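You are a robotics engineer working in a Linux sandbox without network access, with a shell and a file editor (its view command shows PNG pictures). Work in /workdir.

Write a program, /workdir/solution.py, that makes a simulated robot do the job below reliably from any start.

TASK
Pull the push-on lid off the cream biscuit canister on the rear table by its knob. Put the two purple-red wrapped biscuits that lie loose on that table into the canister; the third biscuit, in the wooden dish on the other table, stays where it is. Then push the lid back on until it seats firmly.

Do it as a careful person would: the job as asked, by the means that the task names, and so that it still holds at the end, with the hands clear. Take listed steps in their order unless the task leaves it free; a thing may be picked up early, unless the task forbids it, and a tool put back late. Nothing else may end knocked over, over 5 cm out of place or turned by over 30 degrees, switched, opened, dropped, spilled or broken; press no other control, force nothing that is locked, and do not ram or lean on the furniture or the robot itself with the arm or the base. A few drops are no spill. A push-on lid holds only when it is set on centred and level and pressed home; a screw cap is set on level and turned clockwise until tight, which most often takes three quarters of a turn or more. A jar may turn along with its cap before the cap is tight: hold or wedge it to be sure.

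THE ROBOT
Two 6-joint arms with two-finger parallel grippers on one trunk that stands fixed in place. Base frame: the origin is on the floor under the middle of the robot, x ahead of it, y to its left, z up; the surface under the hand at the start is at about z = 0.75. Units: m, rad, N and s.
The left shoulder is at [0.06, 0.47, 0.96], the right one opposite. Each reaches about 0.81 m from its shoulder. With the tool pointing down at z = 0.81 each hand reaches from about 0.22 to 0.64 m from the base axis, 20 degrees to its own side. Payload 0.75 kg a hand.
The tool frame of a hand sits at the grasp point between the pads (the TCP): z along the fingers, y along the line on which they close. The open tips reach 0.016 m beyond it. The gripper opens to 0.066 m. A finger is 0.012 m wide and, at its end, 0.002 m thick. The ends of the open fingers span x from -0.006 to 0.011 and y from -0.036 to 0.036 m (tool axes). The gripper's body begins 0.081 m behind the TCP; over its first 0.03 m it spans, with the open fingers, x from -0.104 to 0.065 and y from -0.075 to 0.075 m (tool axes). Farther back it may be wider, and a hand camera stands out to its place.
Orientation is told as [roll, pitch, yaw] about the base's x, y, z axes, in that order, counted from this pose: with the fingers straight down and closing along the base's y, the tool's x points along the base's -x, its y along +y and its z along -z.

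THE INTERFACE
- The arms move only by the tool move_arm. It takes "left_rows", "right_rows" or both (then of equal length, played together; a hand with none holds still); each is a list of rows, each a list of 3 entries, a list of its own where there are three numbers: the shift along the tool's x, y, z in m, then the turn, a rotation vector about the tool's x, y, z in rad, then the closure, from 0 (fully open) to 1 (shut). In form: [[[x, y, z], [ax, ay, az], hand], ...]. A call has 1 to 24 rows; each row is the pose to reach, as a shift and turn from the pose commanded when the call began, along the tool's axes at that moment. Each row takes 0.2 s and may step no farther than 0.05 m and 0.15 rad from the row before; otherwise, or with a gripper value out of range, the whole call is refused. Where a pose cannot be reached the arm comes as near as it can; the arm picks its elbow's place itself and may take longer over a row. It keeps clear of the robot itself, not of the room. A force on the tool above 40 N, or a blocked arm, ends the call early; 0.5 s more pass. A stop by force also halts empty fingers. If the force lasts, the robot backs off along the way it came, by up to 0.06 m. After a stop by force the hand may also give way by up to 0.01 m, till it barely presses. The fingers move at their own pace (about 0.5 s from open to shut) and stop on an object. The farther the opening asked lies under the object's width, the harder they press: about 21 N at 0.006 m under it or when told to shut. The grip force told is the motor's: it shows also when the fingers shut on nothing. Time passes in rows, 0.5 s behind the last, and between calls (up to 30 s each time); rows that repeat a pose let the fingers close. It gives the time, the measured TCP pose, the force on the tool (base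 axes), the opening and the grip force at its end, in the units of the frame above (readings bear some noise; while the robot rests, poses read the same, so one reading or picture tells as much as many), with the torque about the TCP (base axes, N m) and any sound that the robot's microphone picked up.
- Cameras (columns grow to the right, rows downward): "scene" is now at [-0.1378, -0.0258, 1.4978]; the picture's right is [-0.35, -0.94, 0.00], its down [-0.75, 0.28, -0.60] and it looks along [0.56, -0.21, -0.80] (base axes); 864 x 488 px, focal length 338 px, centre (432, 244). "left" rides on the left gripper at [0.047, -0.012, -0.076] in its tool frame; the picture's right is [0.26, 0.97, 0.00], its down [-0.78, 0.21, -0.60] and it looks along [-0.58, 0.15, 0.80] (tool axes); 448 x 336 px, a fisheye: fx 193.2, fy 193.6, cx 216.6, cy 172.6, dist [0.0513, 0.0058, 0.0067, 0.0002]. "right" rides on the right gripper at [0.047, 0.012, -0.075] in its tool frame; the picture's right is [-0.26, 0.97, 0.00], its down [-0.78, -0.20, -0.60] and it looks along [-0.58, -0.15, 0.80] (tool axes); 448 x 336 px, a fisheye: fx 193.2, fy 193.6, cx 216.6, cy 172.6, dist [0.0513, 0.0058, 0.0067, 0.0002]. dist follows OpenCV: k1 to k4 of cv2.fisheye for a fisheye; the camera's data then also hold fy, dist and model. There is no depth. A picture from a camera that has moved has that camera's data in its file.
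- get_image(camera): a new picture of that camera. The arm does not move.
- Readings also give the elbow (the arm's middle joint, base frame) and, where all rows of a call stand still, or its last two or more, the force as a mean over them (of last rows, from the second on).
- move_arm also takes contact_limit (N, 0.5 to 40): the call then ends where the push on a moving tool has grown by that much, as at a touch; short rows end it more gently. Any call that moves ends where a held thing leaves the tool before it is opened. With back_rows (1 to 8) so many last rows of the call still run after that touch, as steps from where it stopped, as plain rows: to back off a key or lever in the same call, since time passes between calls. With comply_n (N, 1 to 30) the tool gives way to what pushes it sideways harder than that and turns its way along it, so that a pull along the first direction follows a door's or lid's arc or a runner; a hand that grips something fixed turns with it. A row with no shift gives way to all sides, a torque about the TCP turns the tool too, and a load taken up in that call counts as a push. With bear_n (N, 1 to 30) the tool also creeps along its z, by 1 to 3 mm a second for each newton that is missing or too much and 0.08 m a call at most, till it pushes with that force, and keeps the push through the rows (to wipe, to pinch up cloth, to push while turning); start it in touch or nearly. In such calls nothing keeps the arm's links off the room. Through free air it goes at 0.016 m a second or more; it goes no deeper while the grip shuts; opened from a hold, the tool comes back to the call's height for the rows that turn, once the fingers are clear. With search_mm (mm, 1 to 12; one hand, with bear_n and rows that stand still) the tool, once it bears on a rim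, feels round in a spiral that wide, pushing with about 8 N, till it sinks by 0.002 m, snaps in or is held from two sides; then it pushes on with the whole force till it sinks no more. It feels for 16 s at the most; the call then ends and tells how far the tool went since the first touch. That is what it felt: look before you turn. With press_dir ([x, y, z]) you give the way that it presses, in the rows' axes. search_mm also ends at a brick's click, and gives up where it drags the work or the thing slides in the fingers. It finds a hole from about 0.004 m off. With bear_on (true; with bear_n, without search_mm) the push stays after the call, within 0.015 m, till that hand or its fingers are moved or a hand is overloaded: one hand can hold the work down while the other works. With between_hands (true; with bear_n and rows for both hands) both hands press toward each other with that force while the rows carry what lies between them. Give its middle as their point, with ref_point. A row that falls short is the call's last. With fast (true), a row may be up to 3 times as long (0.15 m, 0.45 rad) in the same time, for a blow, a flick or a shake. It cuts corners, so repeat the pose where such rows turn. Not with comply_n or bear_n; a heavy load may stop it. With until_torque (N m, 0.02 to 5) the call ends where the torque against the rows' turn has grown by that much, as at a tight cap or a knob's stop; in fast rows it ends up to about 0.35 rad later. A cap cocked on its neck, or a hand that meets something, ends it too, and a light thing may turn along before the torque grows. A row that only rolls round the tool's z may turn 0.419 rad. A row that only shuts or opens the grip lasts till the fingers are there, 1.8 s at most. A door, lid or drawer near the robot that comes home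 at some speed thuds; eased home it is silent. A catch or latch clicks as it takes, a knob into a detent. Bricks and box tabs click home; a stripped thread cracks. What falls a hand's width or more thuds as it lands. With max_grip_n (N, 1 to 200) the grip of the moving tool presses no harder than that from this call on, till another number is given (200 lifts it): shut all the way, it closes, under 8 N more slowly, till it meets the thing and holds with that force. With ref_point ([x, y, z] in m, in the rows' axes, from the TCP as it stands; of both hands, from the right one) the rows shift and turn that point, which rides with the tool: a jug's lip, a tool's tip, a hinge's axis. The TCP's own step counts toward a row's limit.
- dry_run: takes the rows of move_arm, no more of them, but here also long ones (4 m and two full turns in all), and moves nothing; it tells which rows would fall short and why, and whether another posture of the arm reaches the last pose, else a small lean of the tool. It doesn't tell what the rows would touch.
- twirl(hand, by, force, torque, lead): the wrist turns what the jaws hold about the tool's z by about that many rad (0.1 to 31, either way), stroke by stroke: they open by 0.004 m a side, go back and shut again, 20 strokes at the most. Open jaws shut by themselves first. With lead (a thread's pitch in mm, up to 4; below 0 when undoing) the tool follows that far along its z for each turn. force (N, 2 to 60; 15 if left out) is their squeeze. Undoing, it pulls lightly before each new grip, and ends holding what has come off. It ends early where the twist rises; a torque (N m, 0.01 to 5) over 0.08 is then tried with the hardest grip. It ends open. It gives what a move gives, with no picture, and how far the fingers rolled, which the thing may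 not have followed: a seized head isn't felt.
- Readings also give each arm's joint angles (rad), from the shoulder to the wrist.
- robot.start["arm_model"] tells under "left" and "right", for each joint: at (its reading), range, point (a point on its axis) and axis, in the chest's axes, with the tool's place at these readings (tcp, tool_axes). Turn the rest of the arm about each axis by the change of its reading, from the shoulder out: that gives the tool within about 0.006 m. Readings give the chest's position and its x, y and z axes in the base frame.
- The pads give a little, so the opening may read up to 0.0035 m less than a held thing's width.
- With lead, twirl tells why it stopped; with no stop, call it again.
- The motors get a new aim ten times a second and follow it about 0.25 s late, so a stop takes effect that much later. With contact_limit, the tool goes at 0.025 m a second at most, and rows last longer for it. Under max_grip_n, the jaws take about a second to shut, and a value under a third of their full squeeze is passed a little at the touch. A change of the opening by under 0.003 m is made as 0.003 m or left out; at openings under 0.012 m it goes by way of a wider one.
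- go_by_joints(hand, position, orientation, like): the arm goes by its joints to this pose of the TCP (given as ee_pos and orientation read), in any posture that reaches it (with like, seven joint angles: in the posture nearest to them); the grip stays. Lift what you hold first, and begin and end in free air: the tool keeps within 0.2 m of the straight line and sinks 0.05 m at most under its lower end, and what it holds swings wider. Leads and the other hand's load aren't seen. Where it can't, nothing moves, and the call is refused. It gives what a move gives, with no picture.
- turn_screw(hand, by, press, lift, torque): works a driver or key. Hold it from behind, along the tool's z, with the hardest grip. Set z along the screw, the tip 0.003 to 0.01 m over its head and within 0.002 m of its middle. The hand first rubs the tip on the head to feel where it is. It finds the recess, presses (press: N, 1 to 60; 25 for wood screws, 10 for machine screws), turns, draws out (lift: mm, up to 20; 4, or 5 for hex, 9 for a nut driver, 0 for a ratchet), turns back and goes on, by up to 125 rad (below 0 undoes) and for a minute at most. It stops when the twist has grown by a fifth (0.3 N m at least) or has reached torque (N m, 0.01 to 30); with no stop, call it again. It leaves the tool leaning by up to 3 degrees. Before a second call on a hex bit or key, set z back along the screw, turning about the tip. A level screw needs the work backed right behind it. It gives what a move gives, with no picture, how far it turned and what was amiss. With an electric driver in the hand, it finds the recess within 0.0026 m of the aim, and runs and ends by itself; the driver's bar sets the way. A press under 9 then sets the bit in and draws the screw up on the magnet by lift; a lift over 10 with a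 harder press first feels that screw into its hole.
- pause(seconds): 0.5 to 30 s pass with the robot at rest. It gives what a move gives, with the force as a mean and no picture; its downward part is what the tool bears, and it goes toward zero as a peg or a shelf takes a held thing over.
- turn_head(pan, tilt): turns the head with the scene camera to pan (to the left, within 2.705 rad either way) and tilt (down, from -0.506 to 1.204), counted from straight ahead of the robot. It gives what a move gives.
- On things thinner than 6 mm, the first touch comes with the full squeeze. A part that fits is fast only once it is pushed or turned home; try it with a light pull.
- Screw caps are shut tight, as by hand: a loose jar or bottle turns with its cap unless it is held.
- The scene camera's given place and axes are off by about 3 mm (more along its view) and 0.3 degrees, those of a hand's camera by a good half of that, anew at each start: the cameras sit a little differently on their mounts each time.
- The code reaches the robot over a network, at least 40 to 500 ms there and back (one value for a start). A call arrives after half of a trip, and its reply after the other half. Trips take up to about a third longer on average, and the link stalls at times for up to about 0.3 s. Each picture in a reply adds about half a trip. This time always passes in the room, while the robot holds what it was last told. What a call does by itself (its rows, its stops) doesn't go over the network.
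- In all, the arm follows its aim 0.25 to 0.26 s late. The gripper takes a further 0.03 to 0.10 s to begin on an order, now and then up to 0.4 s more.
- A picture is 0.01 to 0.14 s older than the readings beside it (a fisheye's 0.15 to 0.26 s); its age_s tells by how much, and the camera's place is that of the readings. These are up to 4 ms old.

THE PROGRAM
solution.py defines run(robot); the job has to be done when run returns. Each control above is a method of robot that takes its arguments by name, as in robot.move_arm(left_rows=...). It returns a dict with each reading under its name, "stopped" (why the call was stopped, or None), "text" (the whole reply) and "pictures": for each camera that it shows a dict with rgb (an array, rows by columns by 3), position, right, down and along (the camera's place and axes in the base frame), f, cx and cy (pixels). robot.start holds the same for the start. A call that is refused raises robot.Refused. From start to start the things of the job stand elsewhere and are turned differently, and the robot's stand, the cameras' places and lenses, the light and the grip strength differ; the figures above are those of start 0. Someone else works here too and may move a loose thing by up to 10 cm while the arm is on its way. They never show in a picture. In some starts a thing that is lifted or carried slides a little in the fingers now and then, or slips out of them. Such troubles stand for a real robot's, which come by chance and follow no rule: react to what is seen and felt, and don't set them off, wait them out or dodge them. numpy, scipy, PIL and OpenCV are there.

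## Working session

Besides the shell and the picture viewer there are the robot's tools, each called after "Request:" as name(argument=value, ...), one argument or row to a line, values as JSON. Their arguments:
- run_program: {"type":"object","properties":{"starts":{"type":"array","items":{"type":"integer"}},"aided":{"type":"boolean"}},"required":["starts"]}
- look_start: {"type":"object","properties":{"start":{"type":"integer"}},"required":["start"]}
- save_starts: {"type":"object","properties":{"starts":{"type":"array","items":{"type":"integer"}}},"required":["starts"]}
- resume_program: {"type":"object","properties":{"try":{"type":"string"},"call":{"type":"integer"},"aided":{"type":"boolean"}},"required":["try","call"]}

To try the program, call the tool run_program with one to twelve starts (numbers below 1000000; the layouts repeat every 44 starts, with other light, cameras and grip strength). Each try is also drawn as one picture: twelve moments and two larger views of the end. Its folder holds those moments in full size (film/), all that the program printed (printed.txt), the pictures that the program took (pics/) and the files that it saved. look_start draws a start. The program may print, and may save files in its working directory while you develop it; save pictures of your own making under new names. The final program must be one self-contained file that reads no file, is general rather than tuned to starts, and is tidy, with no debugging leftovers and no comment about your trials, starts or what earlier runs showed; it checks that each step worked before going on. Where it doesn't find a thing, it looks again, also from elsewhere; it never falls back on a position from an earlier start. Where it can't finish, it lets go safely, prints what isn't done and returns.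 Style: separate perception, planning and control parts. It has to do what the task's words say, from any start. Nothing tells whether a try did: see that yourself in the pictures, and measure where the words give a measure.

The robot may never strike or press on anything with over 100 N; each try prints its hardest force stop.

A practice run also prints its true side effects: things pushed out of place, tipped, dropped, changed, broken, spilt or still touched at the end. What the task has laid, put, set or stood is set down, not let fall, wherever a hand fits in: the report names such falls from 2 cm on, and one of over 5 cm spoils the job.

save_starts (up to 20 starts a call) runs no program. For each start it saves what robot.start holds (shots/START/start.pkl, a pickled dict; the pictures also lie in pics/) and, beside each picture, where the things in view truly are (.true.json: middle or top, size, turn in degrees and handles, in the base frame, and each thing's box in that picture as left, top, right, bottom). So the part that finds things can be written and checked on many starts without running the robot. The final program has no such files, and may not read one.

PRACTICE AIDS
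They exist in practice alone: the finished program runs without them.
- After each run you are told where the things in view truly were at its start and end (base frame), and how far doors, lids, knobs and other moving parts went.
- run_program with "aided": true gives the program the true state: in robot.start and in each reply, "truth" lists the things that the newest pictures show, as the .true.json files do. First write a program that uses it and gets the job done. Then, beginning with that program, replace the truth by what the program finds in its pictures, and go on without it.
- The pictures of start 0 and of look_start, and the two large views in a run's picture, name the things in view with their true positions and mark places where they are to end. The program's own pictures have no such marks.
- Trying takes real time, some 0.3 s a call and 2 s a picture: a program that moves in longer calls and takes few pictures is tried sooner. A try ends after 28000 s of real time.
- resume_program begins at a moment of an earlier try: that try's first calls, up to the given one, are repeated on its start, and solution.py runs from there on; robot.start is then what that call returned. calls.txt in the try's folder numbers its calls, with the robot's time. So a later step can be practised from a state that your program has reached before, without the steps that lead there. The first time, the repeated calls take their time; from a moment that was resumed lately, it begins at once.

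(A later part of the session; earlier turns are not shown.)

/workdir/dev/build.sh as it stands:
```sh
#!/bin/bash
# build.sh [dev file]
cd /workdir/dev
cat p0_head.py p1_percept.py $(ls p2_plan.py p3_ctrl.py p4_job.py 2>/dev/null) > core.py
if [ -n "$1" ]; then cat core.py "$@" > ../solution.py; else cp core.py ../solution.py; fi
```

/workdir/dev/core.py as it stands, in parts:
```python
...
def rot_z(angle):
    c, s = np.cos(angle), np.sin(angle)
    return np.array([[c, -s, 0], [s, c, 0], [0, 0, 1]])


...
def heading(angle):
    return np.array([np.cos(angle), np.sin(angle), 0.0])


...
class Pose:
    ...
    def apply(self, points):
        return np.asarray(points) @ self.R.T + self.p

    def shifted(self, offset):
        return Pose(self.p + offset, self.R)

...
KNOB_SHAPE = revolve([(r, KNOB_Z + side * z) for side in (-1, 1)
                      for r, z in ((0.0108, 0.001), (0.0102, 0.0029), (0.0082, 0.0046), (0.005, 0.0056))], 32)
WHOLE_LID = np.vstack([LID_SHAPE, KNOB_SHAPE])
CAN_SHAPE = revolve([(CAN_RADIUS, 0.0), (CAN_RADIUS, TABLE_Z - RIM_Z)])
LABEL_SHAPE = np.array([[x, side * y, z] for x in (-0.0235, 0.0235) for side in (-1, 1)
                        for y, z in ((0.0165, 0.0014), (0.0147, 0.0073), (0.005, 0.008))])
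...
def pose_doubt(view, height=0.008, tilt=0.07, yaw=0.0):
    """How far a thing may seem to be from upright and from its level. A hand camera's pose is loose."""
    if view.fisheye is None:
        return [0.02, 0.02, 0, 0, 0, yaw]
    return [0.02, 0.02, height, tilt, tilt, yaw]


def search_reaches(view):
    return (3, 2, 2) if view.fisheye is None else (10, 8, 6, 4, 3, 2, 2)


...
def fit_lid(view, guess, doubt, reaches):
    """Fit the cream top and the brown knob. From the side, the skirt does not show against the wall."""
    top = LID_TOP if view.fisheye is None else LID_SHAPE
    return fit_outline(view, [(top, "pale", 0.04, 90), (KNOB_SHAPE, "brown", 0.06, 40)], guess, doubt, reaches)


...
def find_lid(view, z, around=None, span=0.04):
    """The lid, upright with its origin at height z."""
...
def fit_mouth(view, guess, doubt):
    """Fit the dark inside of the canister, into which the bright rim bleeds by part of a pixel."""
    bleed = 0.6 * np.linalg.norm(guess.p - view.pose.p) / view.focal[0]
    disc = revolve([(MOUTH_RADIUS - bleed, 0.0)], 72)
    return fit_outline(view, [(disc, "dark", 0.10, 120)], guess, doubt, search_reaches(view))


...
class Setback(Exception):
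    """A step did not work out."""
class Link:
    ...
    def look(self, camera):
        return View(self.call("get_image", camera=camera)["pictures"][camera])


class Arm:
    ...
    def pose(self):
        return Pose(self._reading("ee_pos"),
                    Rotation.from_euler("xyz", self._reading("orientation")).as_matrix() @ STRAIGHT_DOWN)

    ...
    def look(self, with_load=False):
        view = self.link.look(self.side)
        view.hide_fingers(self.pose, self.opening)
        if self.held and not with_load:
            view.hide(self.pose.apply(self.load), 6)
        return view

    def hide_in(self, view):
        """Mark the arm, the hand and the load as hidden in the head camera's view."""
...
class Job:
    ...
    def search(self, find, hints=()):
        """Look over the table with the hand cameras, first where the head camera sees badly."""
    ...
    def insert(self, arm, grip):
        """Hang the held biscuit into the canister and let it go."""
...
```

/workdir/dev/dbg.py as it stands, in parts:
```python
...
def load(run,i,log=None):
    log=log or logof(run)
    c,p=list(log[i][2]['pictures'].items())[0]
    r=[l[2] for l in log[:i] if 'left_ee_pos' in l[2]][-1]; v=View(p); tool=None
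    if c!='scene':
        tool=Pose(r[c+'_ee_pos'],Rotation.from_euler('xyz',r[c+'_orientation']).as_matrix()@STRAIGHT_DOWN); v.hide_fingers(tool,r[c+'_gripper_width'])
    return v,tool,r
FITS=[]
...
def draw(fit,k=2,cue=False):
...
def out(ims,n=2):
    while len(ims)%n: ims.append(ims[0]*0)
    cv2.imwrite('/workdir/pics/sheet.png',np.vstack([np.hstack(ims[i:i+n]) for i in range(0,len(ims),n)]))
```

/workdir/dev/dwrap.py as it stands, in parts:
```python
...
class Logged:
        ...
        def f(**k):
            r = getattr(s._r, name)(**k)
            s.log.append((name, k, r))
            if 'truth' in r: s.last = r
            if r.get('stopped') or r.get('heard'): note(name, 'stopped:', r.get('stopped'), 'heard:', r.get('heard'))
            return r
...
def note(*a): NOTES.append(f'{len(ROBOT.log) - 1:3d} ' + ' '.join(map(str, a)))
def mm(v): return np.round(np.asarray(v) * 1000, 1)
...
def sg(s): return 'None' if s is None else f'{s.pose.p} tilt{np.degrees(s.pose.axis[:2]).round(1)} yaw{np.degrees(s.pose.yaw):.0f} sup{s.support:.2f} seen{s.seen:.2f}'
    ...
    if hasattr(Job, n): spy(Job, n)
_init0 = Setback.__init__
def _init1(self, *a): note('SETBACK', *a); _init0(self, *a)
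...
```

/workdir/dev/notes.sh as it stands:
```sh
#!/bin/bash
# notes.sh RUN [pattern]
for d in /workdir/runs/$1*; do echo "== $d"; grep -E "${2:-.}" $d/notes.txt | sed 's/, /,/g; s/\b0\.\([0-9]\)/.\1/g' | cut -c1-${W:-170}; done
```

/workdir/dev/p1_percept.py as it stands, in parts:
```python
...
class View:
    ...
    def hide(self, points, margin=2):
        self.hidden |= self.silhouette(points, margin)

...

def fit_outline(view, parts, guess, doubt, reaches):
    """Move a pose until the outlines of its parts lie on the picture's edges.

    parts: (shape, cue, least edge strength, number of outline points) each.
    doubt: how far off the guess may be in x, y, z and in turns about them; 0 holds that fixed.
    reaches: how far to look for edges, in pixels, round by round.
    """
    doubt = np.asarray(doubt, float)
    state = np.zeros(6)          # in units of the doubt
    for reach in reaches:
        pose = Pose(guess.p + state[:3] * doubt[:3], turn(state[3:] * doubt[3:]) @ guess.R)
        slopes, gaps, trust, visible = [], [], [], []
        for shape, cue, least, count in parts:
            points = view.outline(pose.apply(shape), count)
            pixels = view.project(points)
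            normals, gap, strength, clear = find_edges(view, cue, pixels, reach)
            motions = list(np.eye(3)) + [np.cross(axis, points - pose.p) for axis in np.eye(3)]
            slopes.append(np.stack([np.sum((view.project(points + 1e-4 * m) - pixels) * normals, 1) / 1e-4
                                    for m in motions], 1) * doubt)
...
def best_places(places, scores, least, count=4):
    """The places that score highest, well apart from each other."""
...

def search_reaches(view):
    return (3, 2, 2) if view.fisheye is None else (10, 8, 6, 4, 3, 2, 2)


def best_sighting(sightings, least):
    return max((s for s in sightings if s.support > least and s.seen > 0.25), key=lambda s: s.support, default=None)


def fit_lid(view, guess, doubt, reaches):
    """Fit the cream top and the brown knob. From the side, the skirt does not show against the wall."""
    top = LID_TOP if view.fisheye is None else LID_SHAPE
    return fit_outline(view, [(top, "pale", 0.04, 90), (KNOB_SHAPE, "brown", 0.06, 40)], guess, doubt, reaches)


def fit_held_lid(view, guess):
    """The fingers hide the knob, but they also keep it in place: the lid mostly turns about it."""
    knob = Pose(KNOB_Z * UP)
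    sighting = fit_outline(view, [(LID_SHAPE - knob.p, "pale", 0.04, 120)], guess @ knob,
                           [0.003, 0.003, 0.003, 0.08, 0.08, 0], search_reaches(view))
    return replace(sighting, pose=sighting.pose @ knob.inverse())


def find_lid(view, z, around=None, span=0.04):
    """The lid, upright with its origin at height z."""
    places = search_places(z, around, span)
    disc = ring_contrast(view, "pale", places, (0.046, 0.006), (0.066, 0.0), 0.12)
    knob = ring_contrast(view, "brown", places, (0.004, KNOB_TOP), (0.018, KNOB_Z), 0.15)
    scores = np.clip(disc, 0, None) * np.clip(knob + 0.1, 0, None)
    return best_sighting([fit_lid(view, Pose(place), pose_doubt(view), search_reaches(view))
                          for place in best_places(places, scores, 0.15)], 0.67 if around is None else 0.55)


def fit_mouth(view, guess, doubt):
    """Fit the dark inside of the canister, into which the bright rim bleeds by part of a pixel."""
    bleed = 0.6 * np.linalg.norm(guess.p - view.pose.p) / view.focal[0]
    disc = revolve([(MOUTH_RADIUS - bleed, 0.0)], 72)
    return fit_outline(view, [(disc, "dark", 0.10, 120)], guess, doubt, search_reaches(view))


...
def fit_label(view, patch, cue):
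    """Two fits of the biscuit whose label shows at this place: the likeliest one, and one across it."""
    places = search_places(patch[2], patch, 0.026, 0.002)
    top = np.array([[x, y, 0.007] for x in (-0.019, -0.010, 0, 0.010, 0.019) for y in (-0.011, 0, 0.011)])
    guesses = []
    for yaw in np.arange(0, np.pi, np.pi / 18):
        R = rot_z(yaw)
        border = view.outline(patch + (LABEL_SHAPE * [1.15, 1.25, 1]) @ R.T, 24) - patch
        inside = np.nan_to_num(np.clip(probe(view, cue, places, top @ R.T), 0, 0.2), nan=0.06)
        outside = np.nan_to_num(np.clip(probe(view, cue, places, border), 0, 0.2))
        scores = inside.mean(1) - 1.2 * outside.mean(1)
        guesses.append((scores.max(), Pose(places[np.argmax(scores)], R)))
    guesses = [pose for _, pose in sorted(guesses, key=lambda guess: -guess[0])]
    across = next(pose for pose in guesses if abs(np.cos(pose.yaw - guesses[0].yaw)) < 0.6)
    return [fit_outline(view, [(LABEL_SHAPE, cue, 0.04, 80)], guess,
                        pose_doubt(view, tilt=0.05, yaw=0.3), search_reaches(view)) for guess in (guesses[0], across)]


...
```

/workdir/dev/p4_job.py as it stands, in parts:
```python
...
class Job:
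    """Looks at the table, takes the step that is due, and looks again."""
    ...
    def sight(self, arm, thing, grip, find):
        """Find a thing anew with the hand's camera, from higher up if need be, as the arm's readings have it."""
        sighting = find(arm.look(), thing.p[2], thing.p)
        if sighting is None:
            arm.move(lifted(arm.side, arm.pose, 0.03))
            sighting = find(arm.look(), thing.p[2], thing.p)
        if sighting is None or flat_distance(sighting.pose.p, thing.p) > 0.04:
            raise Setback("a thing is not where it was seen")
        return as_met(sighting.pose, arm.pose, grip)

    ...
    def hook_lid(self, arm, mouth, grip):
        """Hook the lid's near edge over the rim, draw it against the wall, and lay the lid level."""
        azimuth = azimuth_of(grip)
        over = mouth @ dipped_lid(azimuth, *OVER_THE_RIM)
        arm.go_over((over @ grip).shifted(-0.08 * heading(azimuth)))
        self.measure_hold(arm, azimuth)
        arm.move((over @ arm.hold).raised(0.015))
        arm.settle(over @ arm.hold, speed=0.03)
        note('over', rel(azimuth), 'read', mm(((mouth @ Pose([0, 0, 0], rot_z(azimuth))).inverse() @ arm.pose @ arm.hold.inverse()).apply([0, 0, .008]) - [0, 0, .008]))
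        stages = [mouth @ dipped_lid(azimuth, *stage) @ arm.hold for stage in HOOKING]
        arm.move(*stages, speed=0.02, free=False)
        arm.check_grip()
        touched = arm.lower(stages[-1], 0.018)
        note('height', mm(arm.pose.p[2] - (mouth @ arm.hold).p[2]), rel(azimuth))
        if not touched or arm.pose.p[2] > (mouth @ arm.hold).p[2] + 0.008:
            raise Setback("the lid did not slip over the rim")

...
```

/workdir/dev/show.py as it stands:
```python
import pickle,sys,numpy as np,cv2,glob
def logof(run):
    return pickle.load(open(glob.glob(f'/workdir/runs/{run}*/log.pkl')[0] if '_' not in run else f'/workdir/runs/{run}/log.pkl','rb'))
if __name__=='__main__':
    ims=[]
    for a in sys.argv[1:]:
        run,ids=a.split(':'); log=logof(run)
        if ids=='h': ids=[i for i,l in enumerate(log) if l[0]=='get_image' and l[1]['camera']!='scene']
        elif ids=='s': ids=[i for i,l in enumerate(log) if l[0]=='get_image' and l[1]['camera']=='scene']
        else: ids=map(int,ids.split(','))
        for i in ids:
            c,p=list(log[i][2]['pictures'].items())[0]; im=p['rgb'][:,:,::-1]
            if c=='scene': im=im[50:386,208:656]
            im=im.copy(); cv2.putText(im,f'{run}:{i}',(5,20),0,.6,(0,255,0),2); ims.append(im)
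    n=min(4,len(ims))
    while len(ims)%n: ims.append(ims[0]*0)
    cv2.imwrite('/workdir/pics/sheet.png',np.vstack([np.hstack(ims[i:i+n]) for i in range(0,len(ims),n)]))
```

```bash
cd /workdir/dev; cat > t_moved.py <<'E'
import glob,os,sys,numpy as np
from show import logof
for d in sorted(sum([glob.glob(f'../runs/{r}*') for r in sys.argv[1].split(',')],[])):
    run=os.path.basename(d); log=logof(run); seen={}
    for i,(n,k,r) in enumerate(log):
        if 'left_ee_pos' in r: ee=[np.array(r[s+'_ee_pos']) for s in('left','right')]
        for t in r.get('truth',[]):
            p=np.array(t['centre']); name=t['name']
            if name in('lid','wrapped biscuit') and (p[2]>.775 or t['tilt'] in range(6,174)): continue
            L=seen.setdefault(name,[])
            if all(np.linalg.norm(p-q)>.008 for q in L):
                dist=min(np.linalg.norm(p-e) for e in ee)
                if len(L)>=(3 if name=='wrapped biscuit' else 0 if name=='lid' else 1) and dist>.06: print(run,i,n,name,p,'%.2f'%dist,[list(q) for q in L][:3] if name!='wrapped biscuit' else '')
                elif name=='wrapped biscuit' and i>8 and p[0]<.9 and dist>.06: print(run,i,n,name,p,'%.2f'%dist)
                L.append(p)
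E
python3 t_moved.py 019,020,021,022
```

```text
019_start1 79 get_image glass pebble [0.369 0.289 0.753] 0.18 [[np.float64(0.276), np.float64(0.285), np.float64(0.753)]]
019_start1 79 get_image glass pebble [0.317 0.314 0.753] 0.23 [[np.float64(0.276), np.float64(0.285), np.float64(0.753)], [np.float64(0.369), np.float64(0.289), np.float64(0.753)]]
019_start1 79 get_image glass pebble [0.298 0.331 0.753] 0.26 [[np.float64(0.276), np.float64(0.285), np.float64(0.753)], [np.float64(0.369), np.float64(0.289), np.float64(0.753)], [np.float64(0.317), np.float64(0.314), np.float64(0.753)]]
019_start1 79 get_image glass pebble [0.317 0.354 0.753] 0.26 [[np.float64(0.276), np.float64(0.285), np.float64(0.753)], [np.float64(0.369), np.float64(0.289), np.float64(0.753)], [np.float64(0.317), np.float64(0.314), np.float64(0.753)]]
019_start2 42 get_image glass pebble [0.318 0.31  0.753] 0.22 [[np.float64(0.326), np.float64(0.285), np.float64(0.753)]]
019_start2 44 get_image glass pebble [0.389 0.299 0.753] 0.19 [[np.float64(0.326), np.float64(0.285), np.float64(0.753)], [np.float64(0.318), np.float64(0.31), np.float64(0.753)]]
019_start2 44 get_image glass pebble [0.367 0.314 0.753] 0.20 [[np.float64(0.326), np.float64(0.285), np.float64(0.753)], [np.float64(0.318), np.float64(0.31), np.float64(0.753)], [np.float64(0.389), np.float64(0.299), np.float64(0.753)]]
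019_start2 44 get_image glass pebble [0.348 0.331 0.753] 0.22 [[np.float64(0.326), np.float64(0.285), np.float64(0.753)], [np.float64(0.318), np.float64(0.31), np.float64(0.753)], [np.float64(0.389), np.float64(0.299), np.float64(0.753)]]
019_start2 44 get_image glass pebble [0.368 0.354 0.753] 0.24 [[np.float64(0.326), np.float64(0.285), np.float64(0.753)], [np.float64(0.318), np.float64(0.31), np.float64(0.753)], [np.float64(0.389), np.float64(0.299), np.float64(0.753)]]
019_start2 51 move_arm wrapped biscuit [0.364 0.19  0.758] 0.18
019_start2 61 get_image glass pebble [0.419 0.289 0.753] 0.15 [[np.float64(0.326), np.float64(0.285), np.float64(0.753)], [np.float64(0.318), np.float64(0.31), np.float64(0.753)], [np.float64(0.389), np.float64(0.299), np.float64(0.753)]]
019_start3 41 get_image glass pebble [0.339 0.349 0.753] 0.20 [[np.float64(0.368), np.float64(0.339), np.float64(0.753)]]
019_start3 43 get_image glass pebble [0.317 0.364 0.753] 0.19 [[np.float64(0.368), np.float64(0.339), np.float64(0.753)], [np.float64(0.339), np.float64(0.349), np.float64(0.753)]]
019_start3 43 get_image glass pebble [0.317 0.404 0.753] 0.23 [[np.float64(0.368), np.float64(0.339), np.float64(0.753)], [np.float64(0.339), np.float64(0.349), np.float64(0.753)], [np.float64(0.317), np.float64(0.364), np.float64(0.753)]]
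020_start6 13 get_image glass pebble [0.268 0.36  0.753] 0.32 [[np.float64(0.276), np.float64(0.335), np.float64(0.753)]]
020_start6 110 get_image glass pebble [0.298 0.381 0.753] 0.38 [[np.float64(0.276), np.float64(0.335), np.float64(0.753)], [np.float64(0.268), np.float64(0.36), np.float64(0.753)]]
020_start6 120 get_image glass pebble [0.317 0.364 0.753] 0.36 [[np.float64(0.276), np.float64(0.335), np.float64(0.753)], [np.float64(0.268), np.float64(0.36), np.float64(0.753)], [np.float64(0.298), np.float64(0.381), np.float64(0.753)]]
020_start6 140 get_image glass pebble [0.318 0.404 0.753] 0.40 [[np.float64(0.276), np.float64(0.335), np.float64(0.753)], [np.float64(0.268), np.float64(0.36), np.float64(0.753)], [np.float64(0.298), np.float64(0.381), np.float64(0.753)]]
020_start7 78 get_image glass pebble [0.339 0.349 0.753] 0.20 [[np.float64(0.368), np.float64(0.339), np.float64(0.753)]]
020_start7 78 get_image glass pebble [0.276 0.335 0.753] 0.20 [[np.float64(0.368), np.float64(0.339), np.float64(0.753)], [np.float64(0.339), np.float64(0.349), np.float64(0.753)]]
020_start7 78 get_image glass pebble [0.317 0.364 0.753] 0.22 [[np.float64(0.368), np.float64(0.339), np.float64(0.753)], [np.float64(0.339), np.float64(0.349), np.float64(0.753)], [np.float64(0.276), np.float64(0.335), np.float64(0.753)]]
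020_start8 40 get_image glass pebble [0.289 0.399 0.753] 0.19 [[np.float64(0.318), np.float64(0.389), np.float64(0.753)]]
021_start10 40 get_image glass pebble [0.289 0.399 0.753] 0.15 [[np.float64(0.319), np.float64(0.389), np.float64(0.753)]]
021_start10 40 get_image glass pebble [0.267 0.414 0.753] 0.17 [[np.float64(0.319), np.float64(0.389), np.float64(0.753)], [np.float64(0.289), np.float64(0.399), np.float64(0.753)]]
021_start10 40 get_image glass pebble [0.268 0.454 0.753] 0.18 [[np.float64(0.319), np.float64(0.389), np.float64(0.753)], [np.float64(0.289), np.float64(0.399), np.float64(0.753)], [np.float64(0.267), np.float64(0.414), np.float64(0.753)]]
021_start10 40 get_image glass pebble [0.248 0.431 0.753] 0.19 [[np.float64(0.319), np.float64(0.389), np.float64(0.753)], [np.float64(0.289), np.float64(0.399), np.float64(0.753)], [np.float64(0.267), np.float64(0.414), np.float64(0.753)]]
021_start15 41 get_image glass pebble [0.268 0.36  0.753] 0.26 [[np.float64(0.276), np.float64(0.335), np.float64(0.753)]]
021_start16 78 get_image glass pebble [0.276 0.335 0.753] 0.16 [[np.float64(0.339), np.float64(0.349), np.float64(0.753)]]
021_start16 78 get_image glass pebble [0.317 0.364 0.753] 0.16 [[np.float64(0.339), np.float64(0.349), np.float64(0.753)], [np.float64(0.276), np.float64(0.335), np.float64(0.753)]]
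021_start16 78 get_image glass pebble [0.268 0.36  0.753] 0.18 [[np.float64(0.339), np.float64(0.349), np.float64(0.753)], [np.float64(0.276), np.float64(0.335), np.float64(0.753)], [np.float64(0.317), np.float64(0.364), np.float64(0.753)]]
021_start16 78 get_image glass pebble [0.298 0.381 0.753] 0.18 [[np.float64(0.339), np.float64(0.349), np.float64(0.753)], [np.float64(0.276), np.float64(0.335), np.float64(0.753)], [np.float64(0.317), np.float64(0.364), np.float64(0.753)]]
021_start16 78 get_image glass pebble [0.318 0.404 0.753] 0.19 [[np.float64(0.339), np.float64(0.349), np.float64(0.753)], [np.float64(0.276), np.float64(0.335), np.float64(0.753)], [np.float64(0.317), np.float64(0.364), np.float64(0.753)]]
021_start16 80 get_image glass pebble [0.369 0.339 0.753] 0.10 [[np.float64(0.339), np.float64(0.349), np.float64(0.753)], [np.float64(0.276), np.float64(0.335), np.float64(0.753)], [np.float64(0.317), np.float64(0.364), np.float64(0.753)]]
021_start17 11 get_image glass pebble [0.418 0.339 0.753] 0.42 [[np.float64(0.389), np.float64(0.349), np.float64(0.753)]]
021_start17 105 get_image glass pebble [0.326 0.335 0.753] 0.22 [[np.float64(0.389), np.float64(0.349), np.float64(0.753)], [np.float64(0.418), np.float64(0.339), np.float64(0.753)]]
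021_start18 123 get_image glass pebble [0.276 0.335 0.753] 0.44 [[np.float64(0.318), np.float64(0.404), np.float64(0.753)]]
021_start19 67 move_arm wrapped biscuit [ 0.451 -0.145  0.758] 0.14
021_start19 114 get_image glass pebble [0.339 0.299 0.753] 0.23 [[np.float64(0.369), np.float64(0.289), np.float64(0.753)]]
021_start20 61 get_image glass pebble [0.326 0.335 0.753] 0.43 [[np.float64(0.419), np.float64(0.339), np.float64(0.753)]]
021_start20 76 get_image glass pebble [0.367 0.364 0.753] 0.34 [[np.float64(0.419), np.float64(0.339), np.float64(0.753)], [np.float64(0.326), np.float64(0.335), np.float64(0.753)]]
021_start20 78 get_image glass pebble [0.389 0.349 0.753] 0.31 [[np.float64(0.419), np.float64(0.339), np.float64(0.753)], [np.float64(0.326), np.float64(0.335), np.float64(0.753)], [np.float64(0.367), np.float64(0.364), np.float64(0.753)]]
021_start6 73 get_image glass pebble [0.339 0.349 0.753] 0.13 [[np.float64(0.276), np.float64(0.335), np.float64(0.753)]]
021_start6 73 get_image glass pebble [0.369 0.339 0.753] 0.13 [[np.float64(0.276), np.float64(0.335), np.float64(0.753)], [np.float64(0.339), np.float64(0.349), np.float64(0.753)]]
021_start6 73 get_image glass pebble [0.317 0.364 0.753] 0.14 [[np.float64(0.276), np.float64(0.335), np.float64(0.753)], [np.float64(0.339), np.float64(0.349), np.float64(0.753)], [np.float64(0.369), np.float64(0.339), np.float64(0.753)]]
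021_start6 75 get_image glass pebble [0.298 0.381 0.753] 0.10 [[np.float64(0.276), np.float64(0.335), np.float64(0.753)], [np.float64(0.339), np.float64(0.349), np.float64(0.753)], [np.float64(0.369), np.float64(0.339), np.float64(0.753)]]
021_start6 75 get_image glass pebble [0.268 0.36  0.753] 0.09 [[np.float64(0.276), np.float64(0.335), np.float64(0.753)], [np.float64(0.339), np.float64(0.349), np.float64(0.753)], [np.float64(0.369), np.float64(0.339), np.float64(0.753)]]
022_start22 87 get_image glass pebble [0.248 0.331 0.753] 0.39 [[np.float64(0.226), np.float64(0.285), np.float64(0.753)]]
022_start22 148 get_image glass pebble [0.268 0.354 0.753] 0.28 [[np.float64(0.226), np.float64(0.285), np.float64(0.753)], [np.float64(0.248), np.float64(0.331), np.float64(0.753)]]
022_start22 150 get_image glass pebble [0.319 0.289 0.753] 0.18 [[np.float64(0.226), np.float64(0.285), np.float64(0.753)], [np.float64(0.248), np.float64(0.331), np.float64(0.753)], [np.float64(0.268), np.float64(0.354), np.float64(0.753)]]
022_start22 150 get_image glass pebble [0.289 0.299 0.753] 0.21 [[np.float64(0.226), np.float64(0.285), np.float64(0.753)], [np.float64(0.248), np.float64(0.331), np.float64(0.753)], [np.float64(0.268), np.float64(0.354), np.float64(0.753)]]
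022_start23 11 get_image glass pebble [0.289 0.349 0.753] 0.42 [[np.float64(0.318), np.float64(0.339), np.float64(0.753)]]
022_start23 11 get_image glass pebble [0.267 0.404 0.753] 0.42 [[np.float64(0.318), np.float64(0.339), np.float64(0.753)], [np.float64(0.289), np.float64(0.349), np.float64(0.753)]]
022_start23 131 get_image glass pebble [0.217 0.36  0.753] 0.45 [[np.float64(0.318), np.float64(0.339), np.float64(0.753)], [np.float64(0.289), np.float64(0.349), np.float64(0.753)], [np.float64(0.267), np.float64(0.404), np.float64(0.753)]]
022_start23 132 move_arm glass pebble [0.226 0.335 0.753] 0.44 [[np.float64(0.318), np.float64(0.339), np.float64(0.753)], [np.float64(0.289), np.float64(0.349), np.float64(0.753)], [np.float64(0.267), np.float64(0.404), np.float64(0.753)]]
022_start24 109 get_image glass pebble [0.317 0.41  0.753] 0.25 [[np.float64(0.326), np.float64(0.385), np.float64(0.753)]]
022_start28 105 get_image glass pebble [0.318 0.36  0.753] 0.18 [[np.float64(0.326), np.float64(0.335), np.float64(0.753)]]
022_start28 112 move_arm wrapped biscuit [0.35  0.219 0.758] 0.13 
022_start29 136 get_image glass pebble [0.317 0.31  0.753] 0.20 [[np.float64(0.326), np.float64(0.285), np.float64(0.753)]]
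022_start30 46 get_image glass pebble [0.317 0.414 0.753] 0.23 [[np.float64(0.276), np.float64(0.385), np.float64(0.753)]]
022_start30 46 get_image glass pebble [0.267 0.41  0.753] 0.24 [[np.float64(0.276), np.float64(0.385), np.float64(0.753)], [np.float64(0.317), np.float64(0.414), np.float64(0.753)]]
022_start30 46 get_image glass pebble [0.298 0.431 0.753] 0.25 [[np.float64(0.276), np.float64(0.385), np.float64(0.753)], [np.float64(0.317), np.float64(0.414), np.float64(0.753)], [np.float64(0.267), np.float64(0.41), np.float64(0.753)]]
022_start30 46 get_image glass pebble [0.317 0.454 0.753] 0.27 [[np.float64(0.276), np.float64(0.385), np.float64(0.753)], [np.float64(0.317), np.float64(0.414), np.float64(0.753)], [np.float64(0.267), np.float64(0.41), np.float64(0.753)]]
022_start30 48 get_image glass pebble [0.368 0.389 0.753] 0.17 [[np.float64(0.276), np.float64(0.385), np.float64(0.753)], [np.float64(0.317), np.float64(0.414), np.float64(0.753)], [np.float64(0.267), np.float64(0.41), np.float64(0.753)]]
022_start30 48 get_image glass pebble [0.339 0.399 0.753] 0.18 [[np.float64(0.276), np.float64(0.385), np.float64(0.753)], [np.float64(0.317), np.float64(0.414), np.float64(0.753)], [np.float64(0.267), np.float64(0.41), np.float64(0.753)]]
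022_start31 13 get_image glass pebble [0.369 0.289 0.753] 0.33 [[np.float64(0.317), np.float64(0.314), np.float64(0.753)]]
022_start31 13 get_image glass pebble [0.298 0.331 0.753] 0.39 [[np.float64(0.317), np.float64(0.314), np.float64(0.753)], [np.float64(0.369), np.float64(0.289), np.float64(0.753)]]
022_start31 106 get_image glass pebble [0.276 0.285 0.753] 0.18 [[np.float64(0.317), np.float64(0.314), np.float64(0.753)], [np.float64(0.369), np.float64(0.289), np.float64(0.753)], [np.float64(0.298), np.float64(0.331), np.float64(0.753)]]
022_start31 106 get_image glass pebble [0.268 0.31  0.753] 0.20 [[np.float64(0.317), np.float64(0.314), np.float64(0.753)], [np.float64(0.369), np.float64(0.289), np.float64(0.753)], [np.float64(0.298), np.float64(0.331), np.float64(0.753)]]
022_start31 108 get_image glass pebble [0.318 0.354 0.753] 0.20 [[np.float64(0.317), np.float64(0.314), np.float64(0.753)], [np.float64(0.369), np.float64(0.289), np.float64(0.753)], [np.float64(0.298), np.float64(0.331), np.float64(0.753)]]
022_start31 144 get_image glass pebble [0.339 0.299 0.753] 0.34 [[np.float64(0.317), np.float64(0.314), np.float64(0.753)], [np.float64(0.369), np.float64(0.289), np.float64(0.753)], [np.float64(0.298), np.float64(0.331), np.float64(0.753)]]
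022_start50 12 get_image glass pebble [0.268 0.36  0.753] 0.35 [[np.float64(0.339), np.float64(0.349), np.float64(0.753)]]
022_start50 12 get_image glass pebble [0.298 0.381 0.753] 0.35 [[np.float64(0.339), np.float64(0.349), np.float64(0.753)], [np.float64(0.268), np.float64(0.36), np.float64(0.753)]]
022_start50 14 get_image glass pebble [0.276 0.335 0.753] 0.31 [[np.float64(0.339), np.float64(0.349), np.float64(0.753)], [np.float64(0.268), np.float64(0.36), np.float64(0.753)], [np.float64(0.298), np.float64(0.381), np.float64(0.753)]]
022_start50 16 get_image glass pebble [0.369 0.339 0.753] 0.30 [[np.float64(0.339), np.float64(0.349), np.float64(0.753)], [np.float64(0.268), np.float64(0.36), np.float64(0.753)], [np.float64(0.298), np.float64(0.381), np.float64(0.753)]]
022_start50 16 get_image glass pebble [0.317 0.364 0.753] 0.33 [[np.float64(0.339), np.float64(0.349), np.float64(0.753)], [np.float64(0.268), np.float64(0.36), np.float64(0.753)], [np.float64(0.298), np.float64(0.381), np.float64(0.753)]]
```

```bash
cd /workdir/dev; cat > t_off.py <<'E'
import glob,re,sys,numpy as np
R={}
for d in sorted(sum([glob.glob(f'../runs/{r}*') for r in sys.argv[1].split(',')],[])):
    S={}; first={}
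    for line in open(d+'/notes.txt'):
        if re.search(r'> (pick_biscuit|insert|open_canister|close_canister)',line): first={}
        m=re.match(r'\s*(\d+) find_(\w+) ([SH]) (.*)',line)
        if not m: continue
        ps=[np.array(x.split(),float) for x in re.findall(r'(?:^|\| )\[(.*?)\] tilt',m[4])]
        sup=re.findall(r'sup([\d.]+)',m[4])
        if m[3]=='S': S[m[2]]=ps
        elif not ps: R.setdefault(m[2]+' none',[]).append((1,d[8:],m[1]))
        else:
            ref=first.get(m[2]) ; key=m[2]+(' 2nd' if ref is not None else ' 1st')
            cand=[ref] if ref is not None else S.get(m[2],[])
            if cand: R.setdefault(key,[]).append((min(np.hypot(*(ps[0]-c)[:2]) for c in cand)*1e3,d[8:],m[1]))
            R.setdefault(m[2]+' 1-sup',[]).append((100-100*float(sup[0]),d[8:],m[1]))
            first[m[2]]=ps[0]
for k,v in sorted(R.items()):
    a=np.array([x[0] for x in v]); print(k,len(a),np.percentile(a,[50,90,100]).round(),[(round(x[0]),x[1],x[2]) for x in sorted(v)[-4:]])
E
python3 t_off.py 021,022
```

```text
biscuits 1-sup 144 [ 1. 16. 25.] [(22, '022_start30', '140'), (24, '021_start15', '43'), (25, '021_start16', '43'), (25, '021_start20', '94')]
biscuits 1st 72 [ 9. 16. 20.] [(17, '022_start30', '46'), (18, '022_start31', '106'), (20, '022_start28', '41'), (20, '022_start30', '76')]
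biscuits 2nd 72 [ 3.  6. 13.] [(9, '022_start50', '46'), (10, '022_start30', '142'), (10, '021_start6', '75'), (13, '022_start50', '74')]
lid 1-sup 98 [ 9. 18. 38.] [(24, '022_start31', '13'), (25, '022_start50', '16'), (30, '021_start19', '13'), (38, '021_start6', '13')]
lid 1st 49 [ 9. 15. 21.] [(15, '022_start30', '12'), (17, '021_start19', '160'), (19, '021_start6', '233'), (21, '021_start11', '121')]
lid 2nd 49 [2. 5. 7.] [(5, '021_start19', '162'), (5, '022_start30', '14'), (7, '021_start14', '13'), (7, '021_start14', '125')]
lid none 3 [1. 1. 1.] [(1, '021_start6', '235'), (1, '022_start50', '14'), (1, '022_start50', '180')]
mouth 1-sup 98 [ 0.  7. 12.] [(11, '022_start30', '151'), (11, '022_start30', '87'), (12, '021_start10', '51'), (12, '021_start10', '90')]
mouth 1st 73 [ 7. 16. 19.] [(18, '022_start30', '151'), (18, '022_start30', '87'), (18, '022_start23', '88'), (19, '022_start21', '89')]
mouth 2nd 25 [2. 5. 8.] [(4, '021_start19', '155'), (5, '021_start20', '130'), (6, '022_start30', '179'), (8, '021_start14', '116')]
```

```bash
cd /workdir/dev; W=250 ./notes.sh 022_start50 'find_lid H' | cut -c1-100; cat > /tmp/a.py <<'E'
import sys; sys.path.insert(0,'/workdir/dev')
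from dbg import *
import re
ims=[]
for run,i in (('022_start50',14),('022_start50',180),('021_start6',235),('021_start6',13)):
    prev=[l for l in open(f'../runs/{run}/notes.txt') if 'find_lid H [' in l and int(l[:3])<i][-1]
    p=np.array(re.search(r'\[(.*?)\]',prev)[1].split(),float)
    v,tool,r=load(run,i); FITS.clear()
    s=find_lid(v,p[2],p); print(run,i,s and s.support,[round(f[2].support,2) for f in FITS])
    if not FITS: fit_lid(v,Pose(p),pose_doubt(v),search_reaches(v)); print(FITS[0][2].support)
    ims+=[draw(FITS[0])]
out(ims)
E
python3 /tmp/a.py
```

```text
== /workdir/runs/022_start50
 12 find_lid H [.4317 .153  .8849] tilt[-.2 -1. ] yaw-0 sup0.82 seen0.60
 14 find_lid H None
 16 find_lid H [.4327 .1525 .8854] tilt[-.4 -1.4] yaw-0 sup0.75 seen0.65
178 find_lid H [ .5594 -.4286  .7581] tilt[1.2 .1] yaw-0 sup0.91 seen0.59
180 find_lid H None
182 find_lid H [ .5604 -.4287  .7587] tilt[.7 .5] yaw-0 sup0.88 seen0.65
022_start50 14 None [np.float64(0.12), np.float64(0.29)]
022_start50 180 None [np.float64(0.32), np.float64(0.16)]
021_start6 235 None [np.float64(0.35), np.float64(0.12)]
021_start6 13 0.625 [np.float64(0.16), np.float64(0.62)]
```

View /workdir/pics/sheet.png

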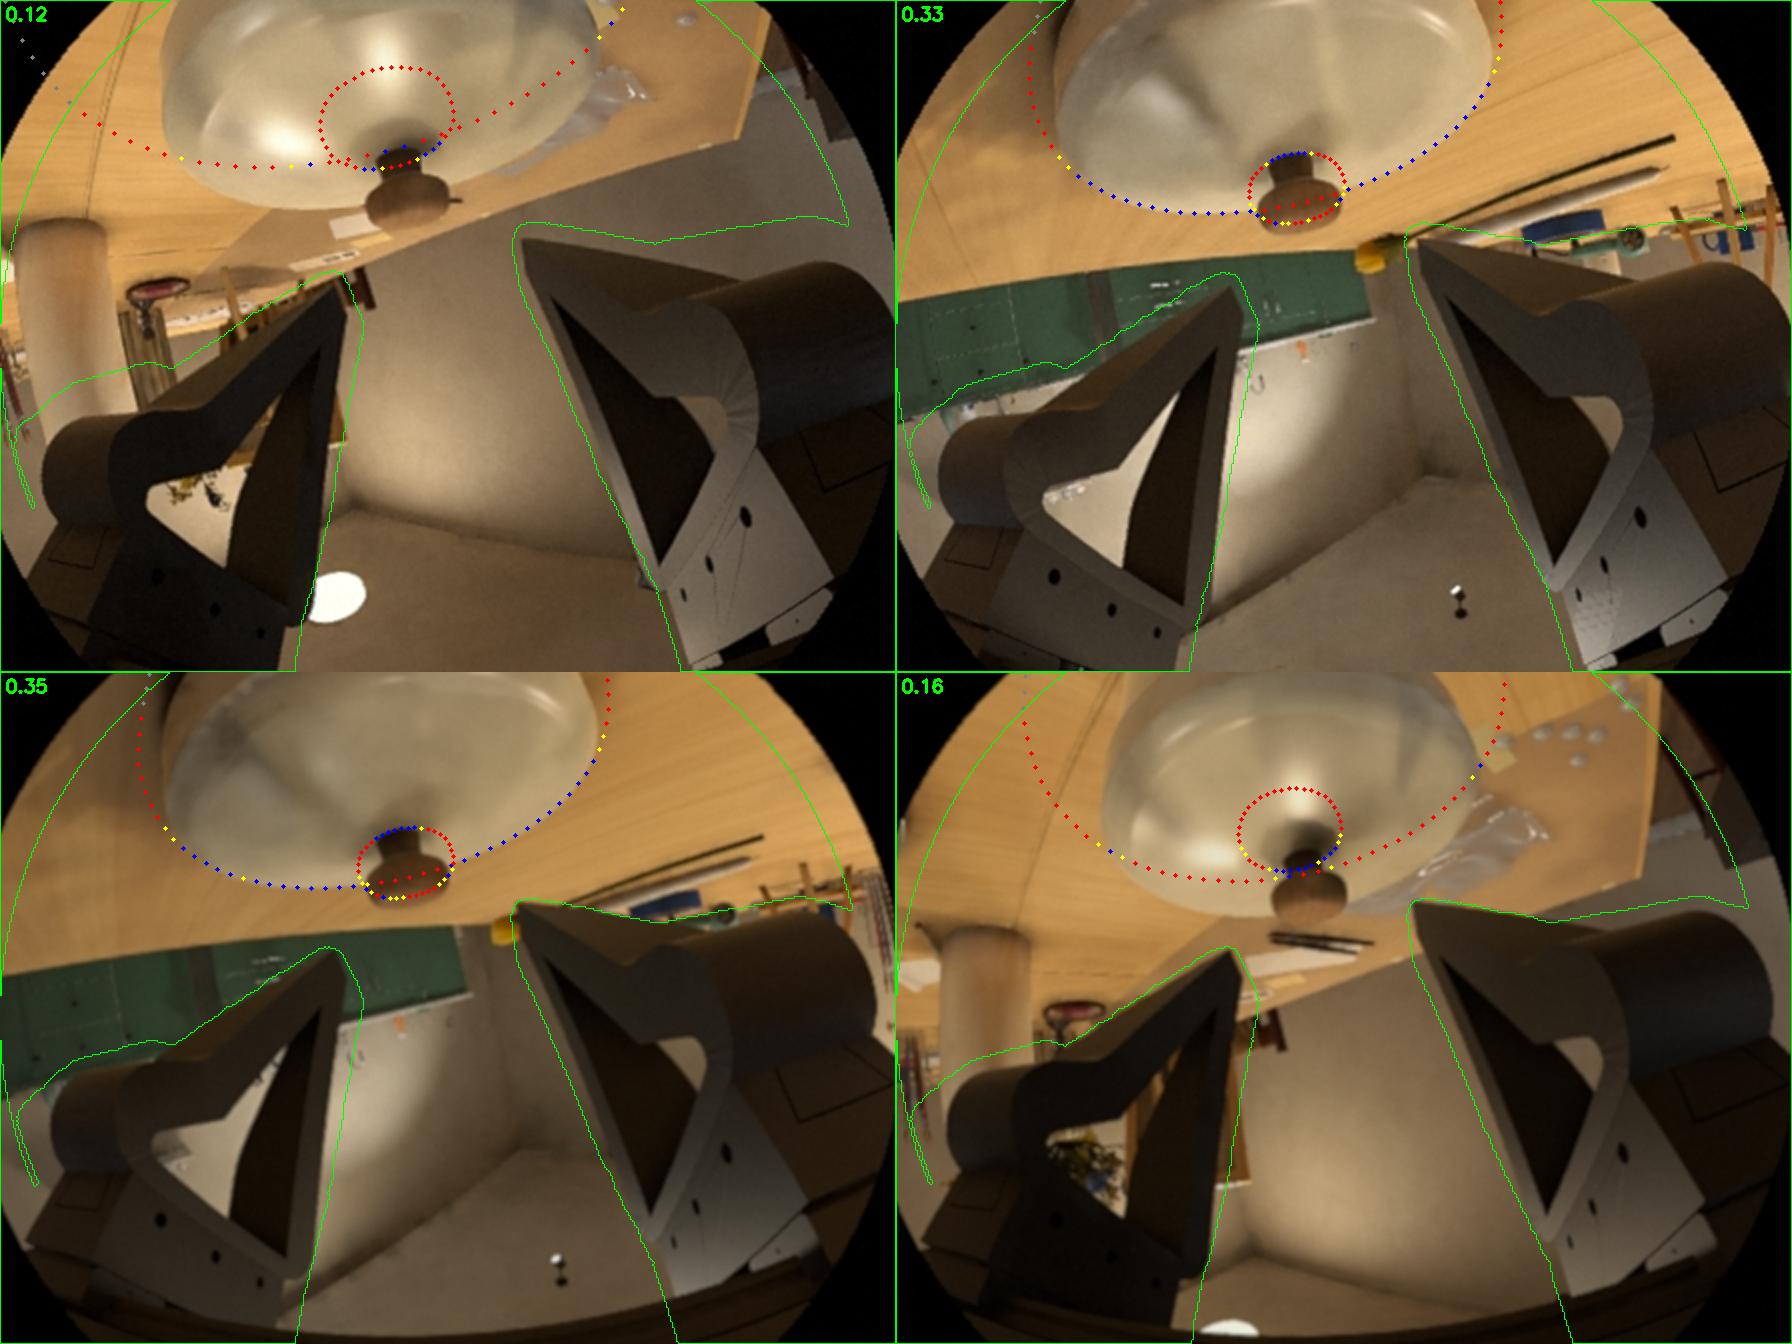

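```bash
cd /workdir/dev; python3 - <<'E'
def sub(f,a,b):
    s=open(f).read(); assert s.count(a)==1,(f,a,s.count(a)); open(f,'w').write(s.replace(a,b))
sub('p1_percept.py','''    return best_sighting([fit_lid(view, Pose(place), pose_doubt(view), search_reaches(view))
                          for place in best_places(places, scores, 0.15)], 0.67 if around is None else 0.55)
''','''    guesses = best_places(places, scores, 0.15) + ([] if around is None else [np.append(around[:2], z)])
    return best_sighting([fit_lid(view, Pose(guess)) for guess in guesses], 0.67 if around is None else 0.55)
''')
sub('p1_percept.py','''def fit_lid(view, guess, doubt, reaches):''','''def fit_lid(view, guess):''')
sub('p1_percept.py','''(KNOB_SHAPE, "brown", 0.06, 40)], guess, doubt, reaches)''','''(KNOB_SHAPE, "brown", 0.06, 40)], guess, pose_doubt(view))''')
# the reaches follow from the view
sub('p1_percept.py','''def fit_outline(view, parts, guess, doubt, reaches):''','''def fit_outline(view, parts, guess, doubt):''')
sub('p1_percept.py','''    reaches: how far to look for edges, in pixels, round by round.
''','')
sub('p1_percept.py','''    for reach in reaches:
''','''    for reach in (3, 2, 2) if view.fisheye is None else (10, 8, 6, 4, 3, 2, 2):      # pixels
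''')
sub('p1_percept.py','''def search_reaches(view):
    return (3, 2, 2) if view.fisheye is None else (10, 8, 6, 4, 3, 2, 2)


''','')
sub('p1_percept.py','''[0.003, 0.003, 0.003, 0.08, 0.08, 0], search_reaches(view))''','''[0.003, 0.003, 0.003, 0.08, 0.08, 0])''')
sub('p1_percept.py','''guess, doubt, search_reaches(view))''','''guess, doubt)''')
sub('p1_percept.py','''    return [fit_outline(view, [(LABEL_SHAPE, cue, 0.04, 80)], guess,
                        pose_doubt(view, tilt=0.05, yaw=0.3), search_reaches(view)) for guess in (guesses[0], across)]''',
'''    doubt = pose_doubt(view, tilt=0.05, yaw=0.3)
    return [fit_outline(view, [(LABEL_SHAPE, cue, 0.04, 80)], guess, doubt) for guess in (guesses[0], across)]''')
sub('p4_job.py','thing.p) > 0.04:','thing.p) > 0.032:')
sub('p4_job.py','''        if not touched or arm.pose.p[2] > (mouth @ arm.hold).p[2] + 0.008:
''','''        height = arm.pose.p[2] - (mouth @ arm.hold).p[2]
        if not (self.lid_is_fast or (touched and -0.006 < height < 0.008)):
''')
E
./build.sh dwrap.py; sed -i 's/fit_lid(v,Pose(p),pose_doubt(v),search_reaches(v))/fit_lid(v,Pose(p))/' /tmp/a.py; python3 /tmp/a.py
cat > t_wall.py <<'E'
from dbg import *
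import glob,os,re
res=[]
for d in sorted(glob.glob('../runs/022*')):
    run=os.path.basename(d); log=logof(run)
    for line in open(d+'/notes.txt'):
        m=re.match(r'\s*(\d+) find_mouth S \[(.*?)\]',line)
        if m: i=int(m[1]); p=np.array(m[2].split(),float)
    o=run
    for off in ([0,0,0],[.01,0,0],[0,.01,0],[-.03,0,0],[.03,0,0],[0,.05,0]):
        v,_,r=load(run,i,log); v.hide(Pose(p).apply(WHOLE_LID),3); FITS.clear()
        s=core.fit_outline(v,[(CAN_SHAPE,'pale',.04,120)],Pose(p+off),pose_doubt(v))
        o+=f' | {s.support:.2f} {s.seen:.2f} {((s.pose.p-p-off)[:2]*1e3).round()}'
    print(o)
E
python3 t_wall.py
```

```text
022_start50 14 0.6806818181818182 [np.float64(0.12), np.float64(0.29), np.float64(0.68)]
022_start50 180 0.8178571428571428 [np.float64(0.32), np.float64(0.16), np.float64(0.82)]
021_start6 235 0.8035087719298246 [np.float64(0.35), np.float64(0.12), np.float64(0.8)]
021_start6 13 0.625 [np.float64(0.16), np.float64(0.62), np.float64(0.62)]
022_start21 | 0.52 0.48 [-0.  1.] | 0.52 0.48 [-10.   1.] | 0.53 0.47 [-1. -9.] | 0.36 0.56 [4. 2.] | 0.33 0.45 [-21.   3.] | 0.05 0.71 [-0.  6.]
022_start22 | 0.90 0.42 [1. 0.] | 0.90 0.42 [-9.  0.] | 0.90 0.41 [ 1. -9.] | 0.85 0.46 [29.  1.] | 0.46 0.33 [-10.  -4.] | 0.03 0.65 [-7. -5.]
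022_start23 | 0.66 0.47 [ 2. -1.] | 0.66 0.47 [-8. -1.] | 0.66 0.47 [  2. -11.] | 0.44 0.53 [12. -1.] | 0.67 0.46 [-27.  -1.] | 0.00 0.69 [0. 0.]
022_start24 | 0.80 0.47 [ 1. -0.] | 0.80 0.47 [-9. -0.] | 0.79 0.47 [  1. -10.] | 0.45 0.52 [15. -0.] | 0.74 0.45 [-29.  -1.] | 0.04 0.70 [10.  3.]
022_start25 | 0.48 0.53 [-21.   2.] | 0.47 0.49 [-15.   2.] | 0.48 0.53 [-21.  -8.] | 0.48 0.56 [8. 2.] | 0.27 0.40 [-15.   3.] | 0.01 0.71 [-3.  3.]
022_start26 | 0.90 0.48 [4. 0.] | 0.90 0.48 [-6.  0.] | 0.90 0.48 [  4. -10.] | 0.47 0.53 [19.  1.] | 0.89 0.47 [-26.   0.] | 0.11 0.72 [5. 7.]
022_start27 | 0.96 0.43 [2. 1.] | 0.96 0.43 [-8.  1.] | 0.96 0.43 [ 2. -9.] | 0.98 0.43 [32.  1.] | 0.23 0.47 [1. 4.] | 0.05 0.70 [-2.  4.]
022_start28 | 0.43 0.47 [ 2. -1.] | 0.43 0.47 [-8. -1.] | 0.43 0.47 [  1. -11.] | 0.29 0.57 [ 1. -4.] | 0.45 0.42 [-28.  -1.] | 0.00 0.69 [-0. -0.]
022_start29 | 0.90 0.48 [2. 0.] | 0.90 0.48 [-8.  0.] | 0.90 0.48 [  2. -10.] | 0.47 0.53 [15. -1.] | 0.39 0.42 [-8.  0.] | 0.02 0.70 [3. 0.]
022_start30 | 0.84 0.47 [1. 1.] | 0.84 0.47 [-9.  1.] | 0.84 0.47 [ 1. -9.] | 0.42 0.53 [ 9. -3.] | 0.83 0.45 [-29.   1.] | 0.01 0.68 [ 9. -1.]
022_start31 | 0.31 0.48 [ 2. -1.] | 0.31 0.48 [-8. -1.] | 0.31 0.48 [  2. -11.] | 0.11 0.58 [ 3. -1.] | 0.11 0.53 [ 1. -4.] | 0.00 0.72 [2. 0.]
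022_start50 | 0.97 0.48 [1. 1.] | 0.98 0.48 [-9.  1.] | 0.97 0.48 [ 1. -9.] | 0.41 0.57 [ 3. -5.] | 0.29 0.40 [-7.  4.] | 0.02 0.71 [3. 3.]
```

```bash
cd /workdir/dev; python3 - <<'E'
def sub(f,a,b):
    s=open(f).read(); assert s.count(a)==1,(f,a,s.count(a)); open(f,'w').write(s.replace(a,b))
s=open('p4_job.py').read()
import re
s=''.join(l for l in s.splitlines(True) if not l.strip().startswith('note('))
open('p4_job.py','w').write(s)
sub('p4_job.py','-0.08 * heading(azimuth)','-0.12 * heading(azimuth)')
sub('dwrap.py',"_init0 = Setback.__init__","""_mh = Job.measure_hold
def _mh1(self, arm, az):
    view = self.link.look('scene')
    for a in self.arms.values(): a.hide_in(view)
    s = fit_mouth(view, self.world.canister, pose_doubt(view))
    note('cancheck', sg(s), mm(s.pose.p - self.world.canister.p))
    _mh(self, arm, az)
Job.measure_hold = _mh1
_init0 = Setback.__init__""")
E
cat > d_fake.py <<'E'


# ---------------- faked disturbances ----------------
_rs = read_scene
FAKE = dict(rng=None, done=set())
def read_scene(view, known_lid=None, known_biscuits=()):
    if FAKE['rng'] is None:
        seed = int(abs(ROBOT.start['left_ee_pos'][0]) * 1e4 + abs(ROBOT.start['right_ee_pos'][1]) * 1e4)
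        FAKE['rng'] = np.random.default_rng(seed); FAKE['mode'] = seed % 2
        print('mode', FAKE['mode'])
    rng = FAKE['rng']
    if FAKE['mode'] == 1:
        g = globals(); fb, fl = g['find_biscuits'], g['find_lid']
        g['find_biscuits'] = lambda v, *a, **k: []
        g['find_lid'] = lambda v, z, *a, **k: fl(v, z, *a, **k) if z > .8 else None
        rp = g['red_patches']
        if rng.random() < .5: g['red_patches'] = lambda *a: []
        try: return _rs(view, known_lid, known_biscuits)
        finally: g['find_biscuits'], g['find_lid'], g['red_patches'] = fb, fl, rp
    w = _rs(view, known_lid, known_biscuits)
    key = (w.is_open, len(w.biscuits))
    if key not in FAKE['done']:
        FAKE['done'].add(key)
        d = heading(rng.uniform(0, 6.28)) * rng.uniform(.02, .1)
        what = 'can' if not w.is_open or rng.random() < .4 else 'bis' if w.biscuits else 'lid'
        note('FAKE', what, mm(d))
        if what == 'can':
            w.canister = w.canister.shifted(d)
            if not w.is_open: w.lid = w.lid.shifted(d)
        elif what == 'lid': w.lid = w.lid.shifted(d)
        else: w.biscuits = [b.shifted(d) @ Pose([0, 0, 0], rot_z(rng.normal() * .3)) for b in w.biscuits]
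    return w
E
./build.sh dwrap.py d_fake.py
```

```text
(no output)
```

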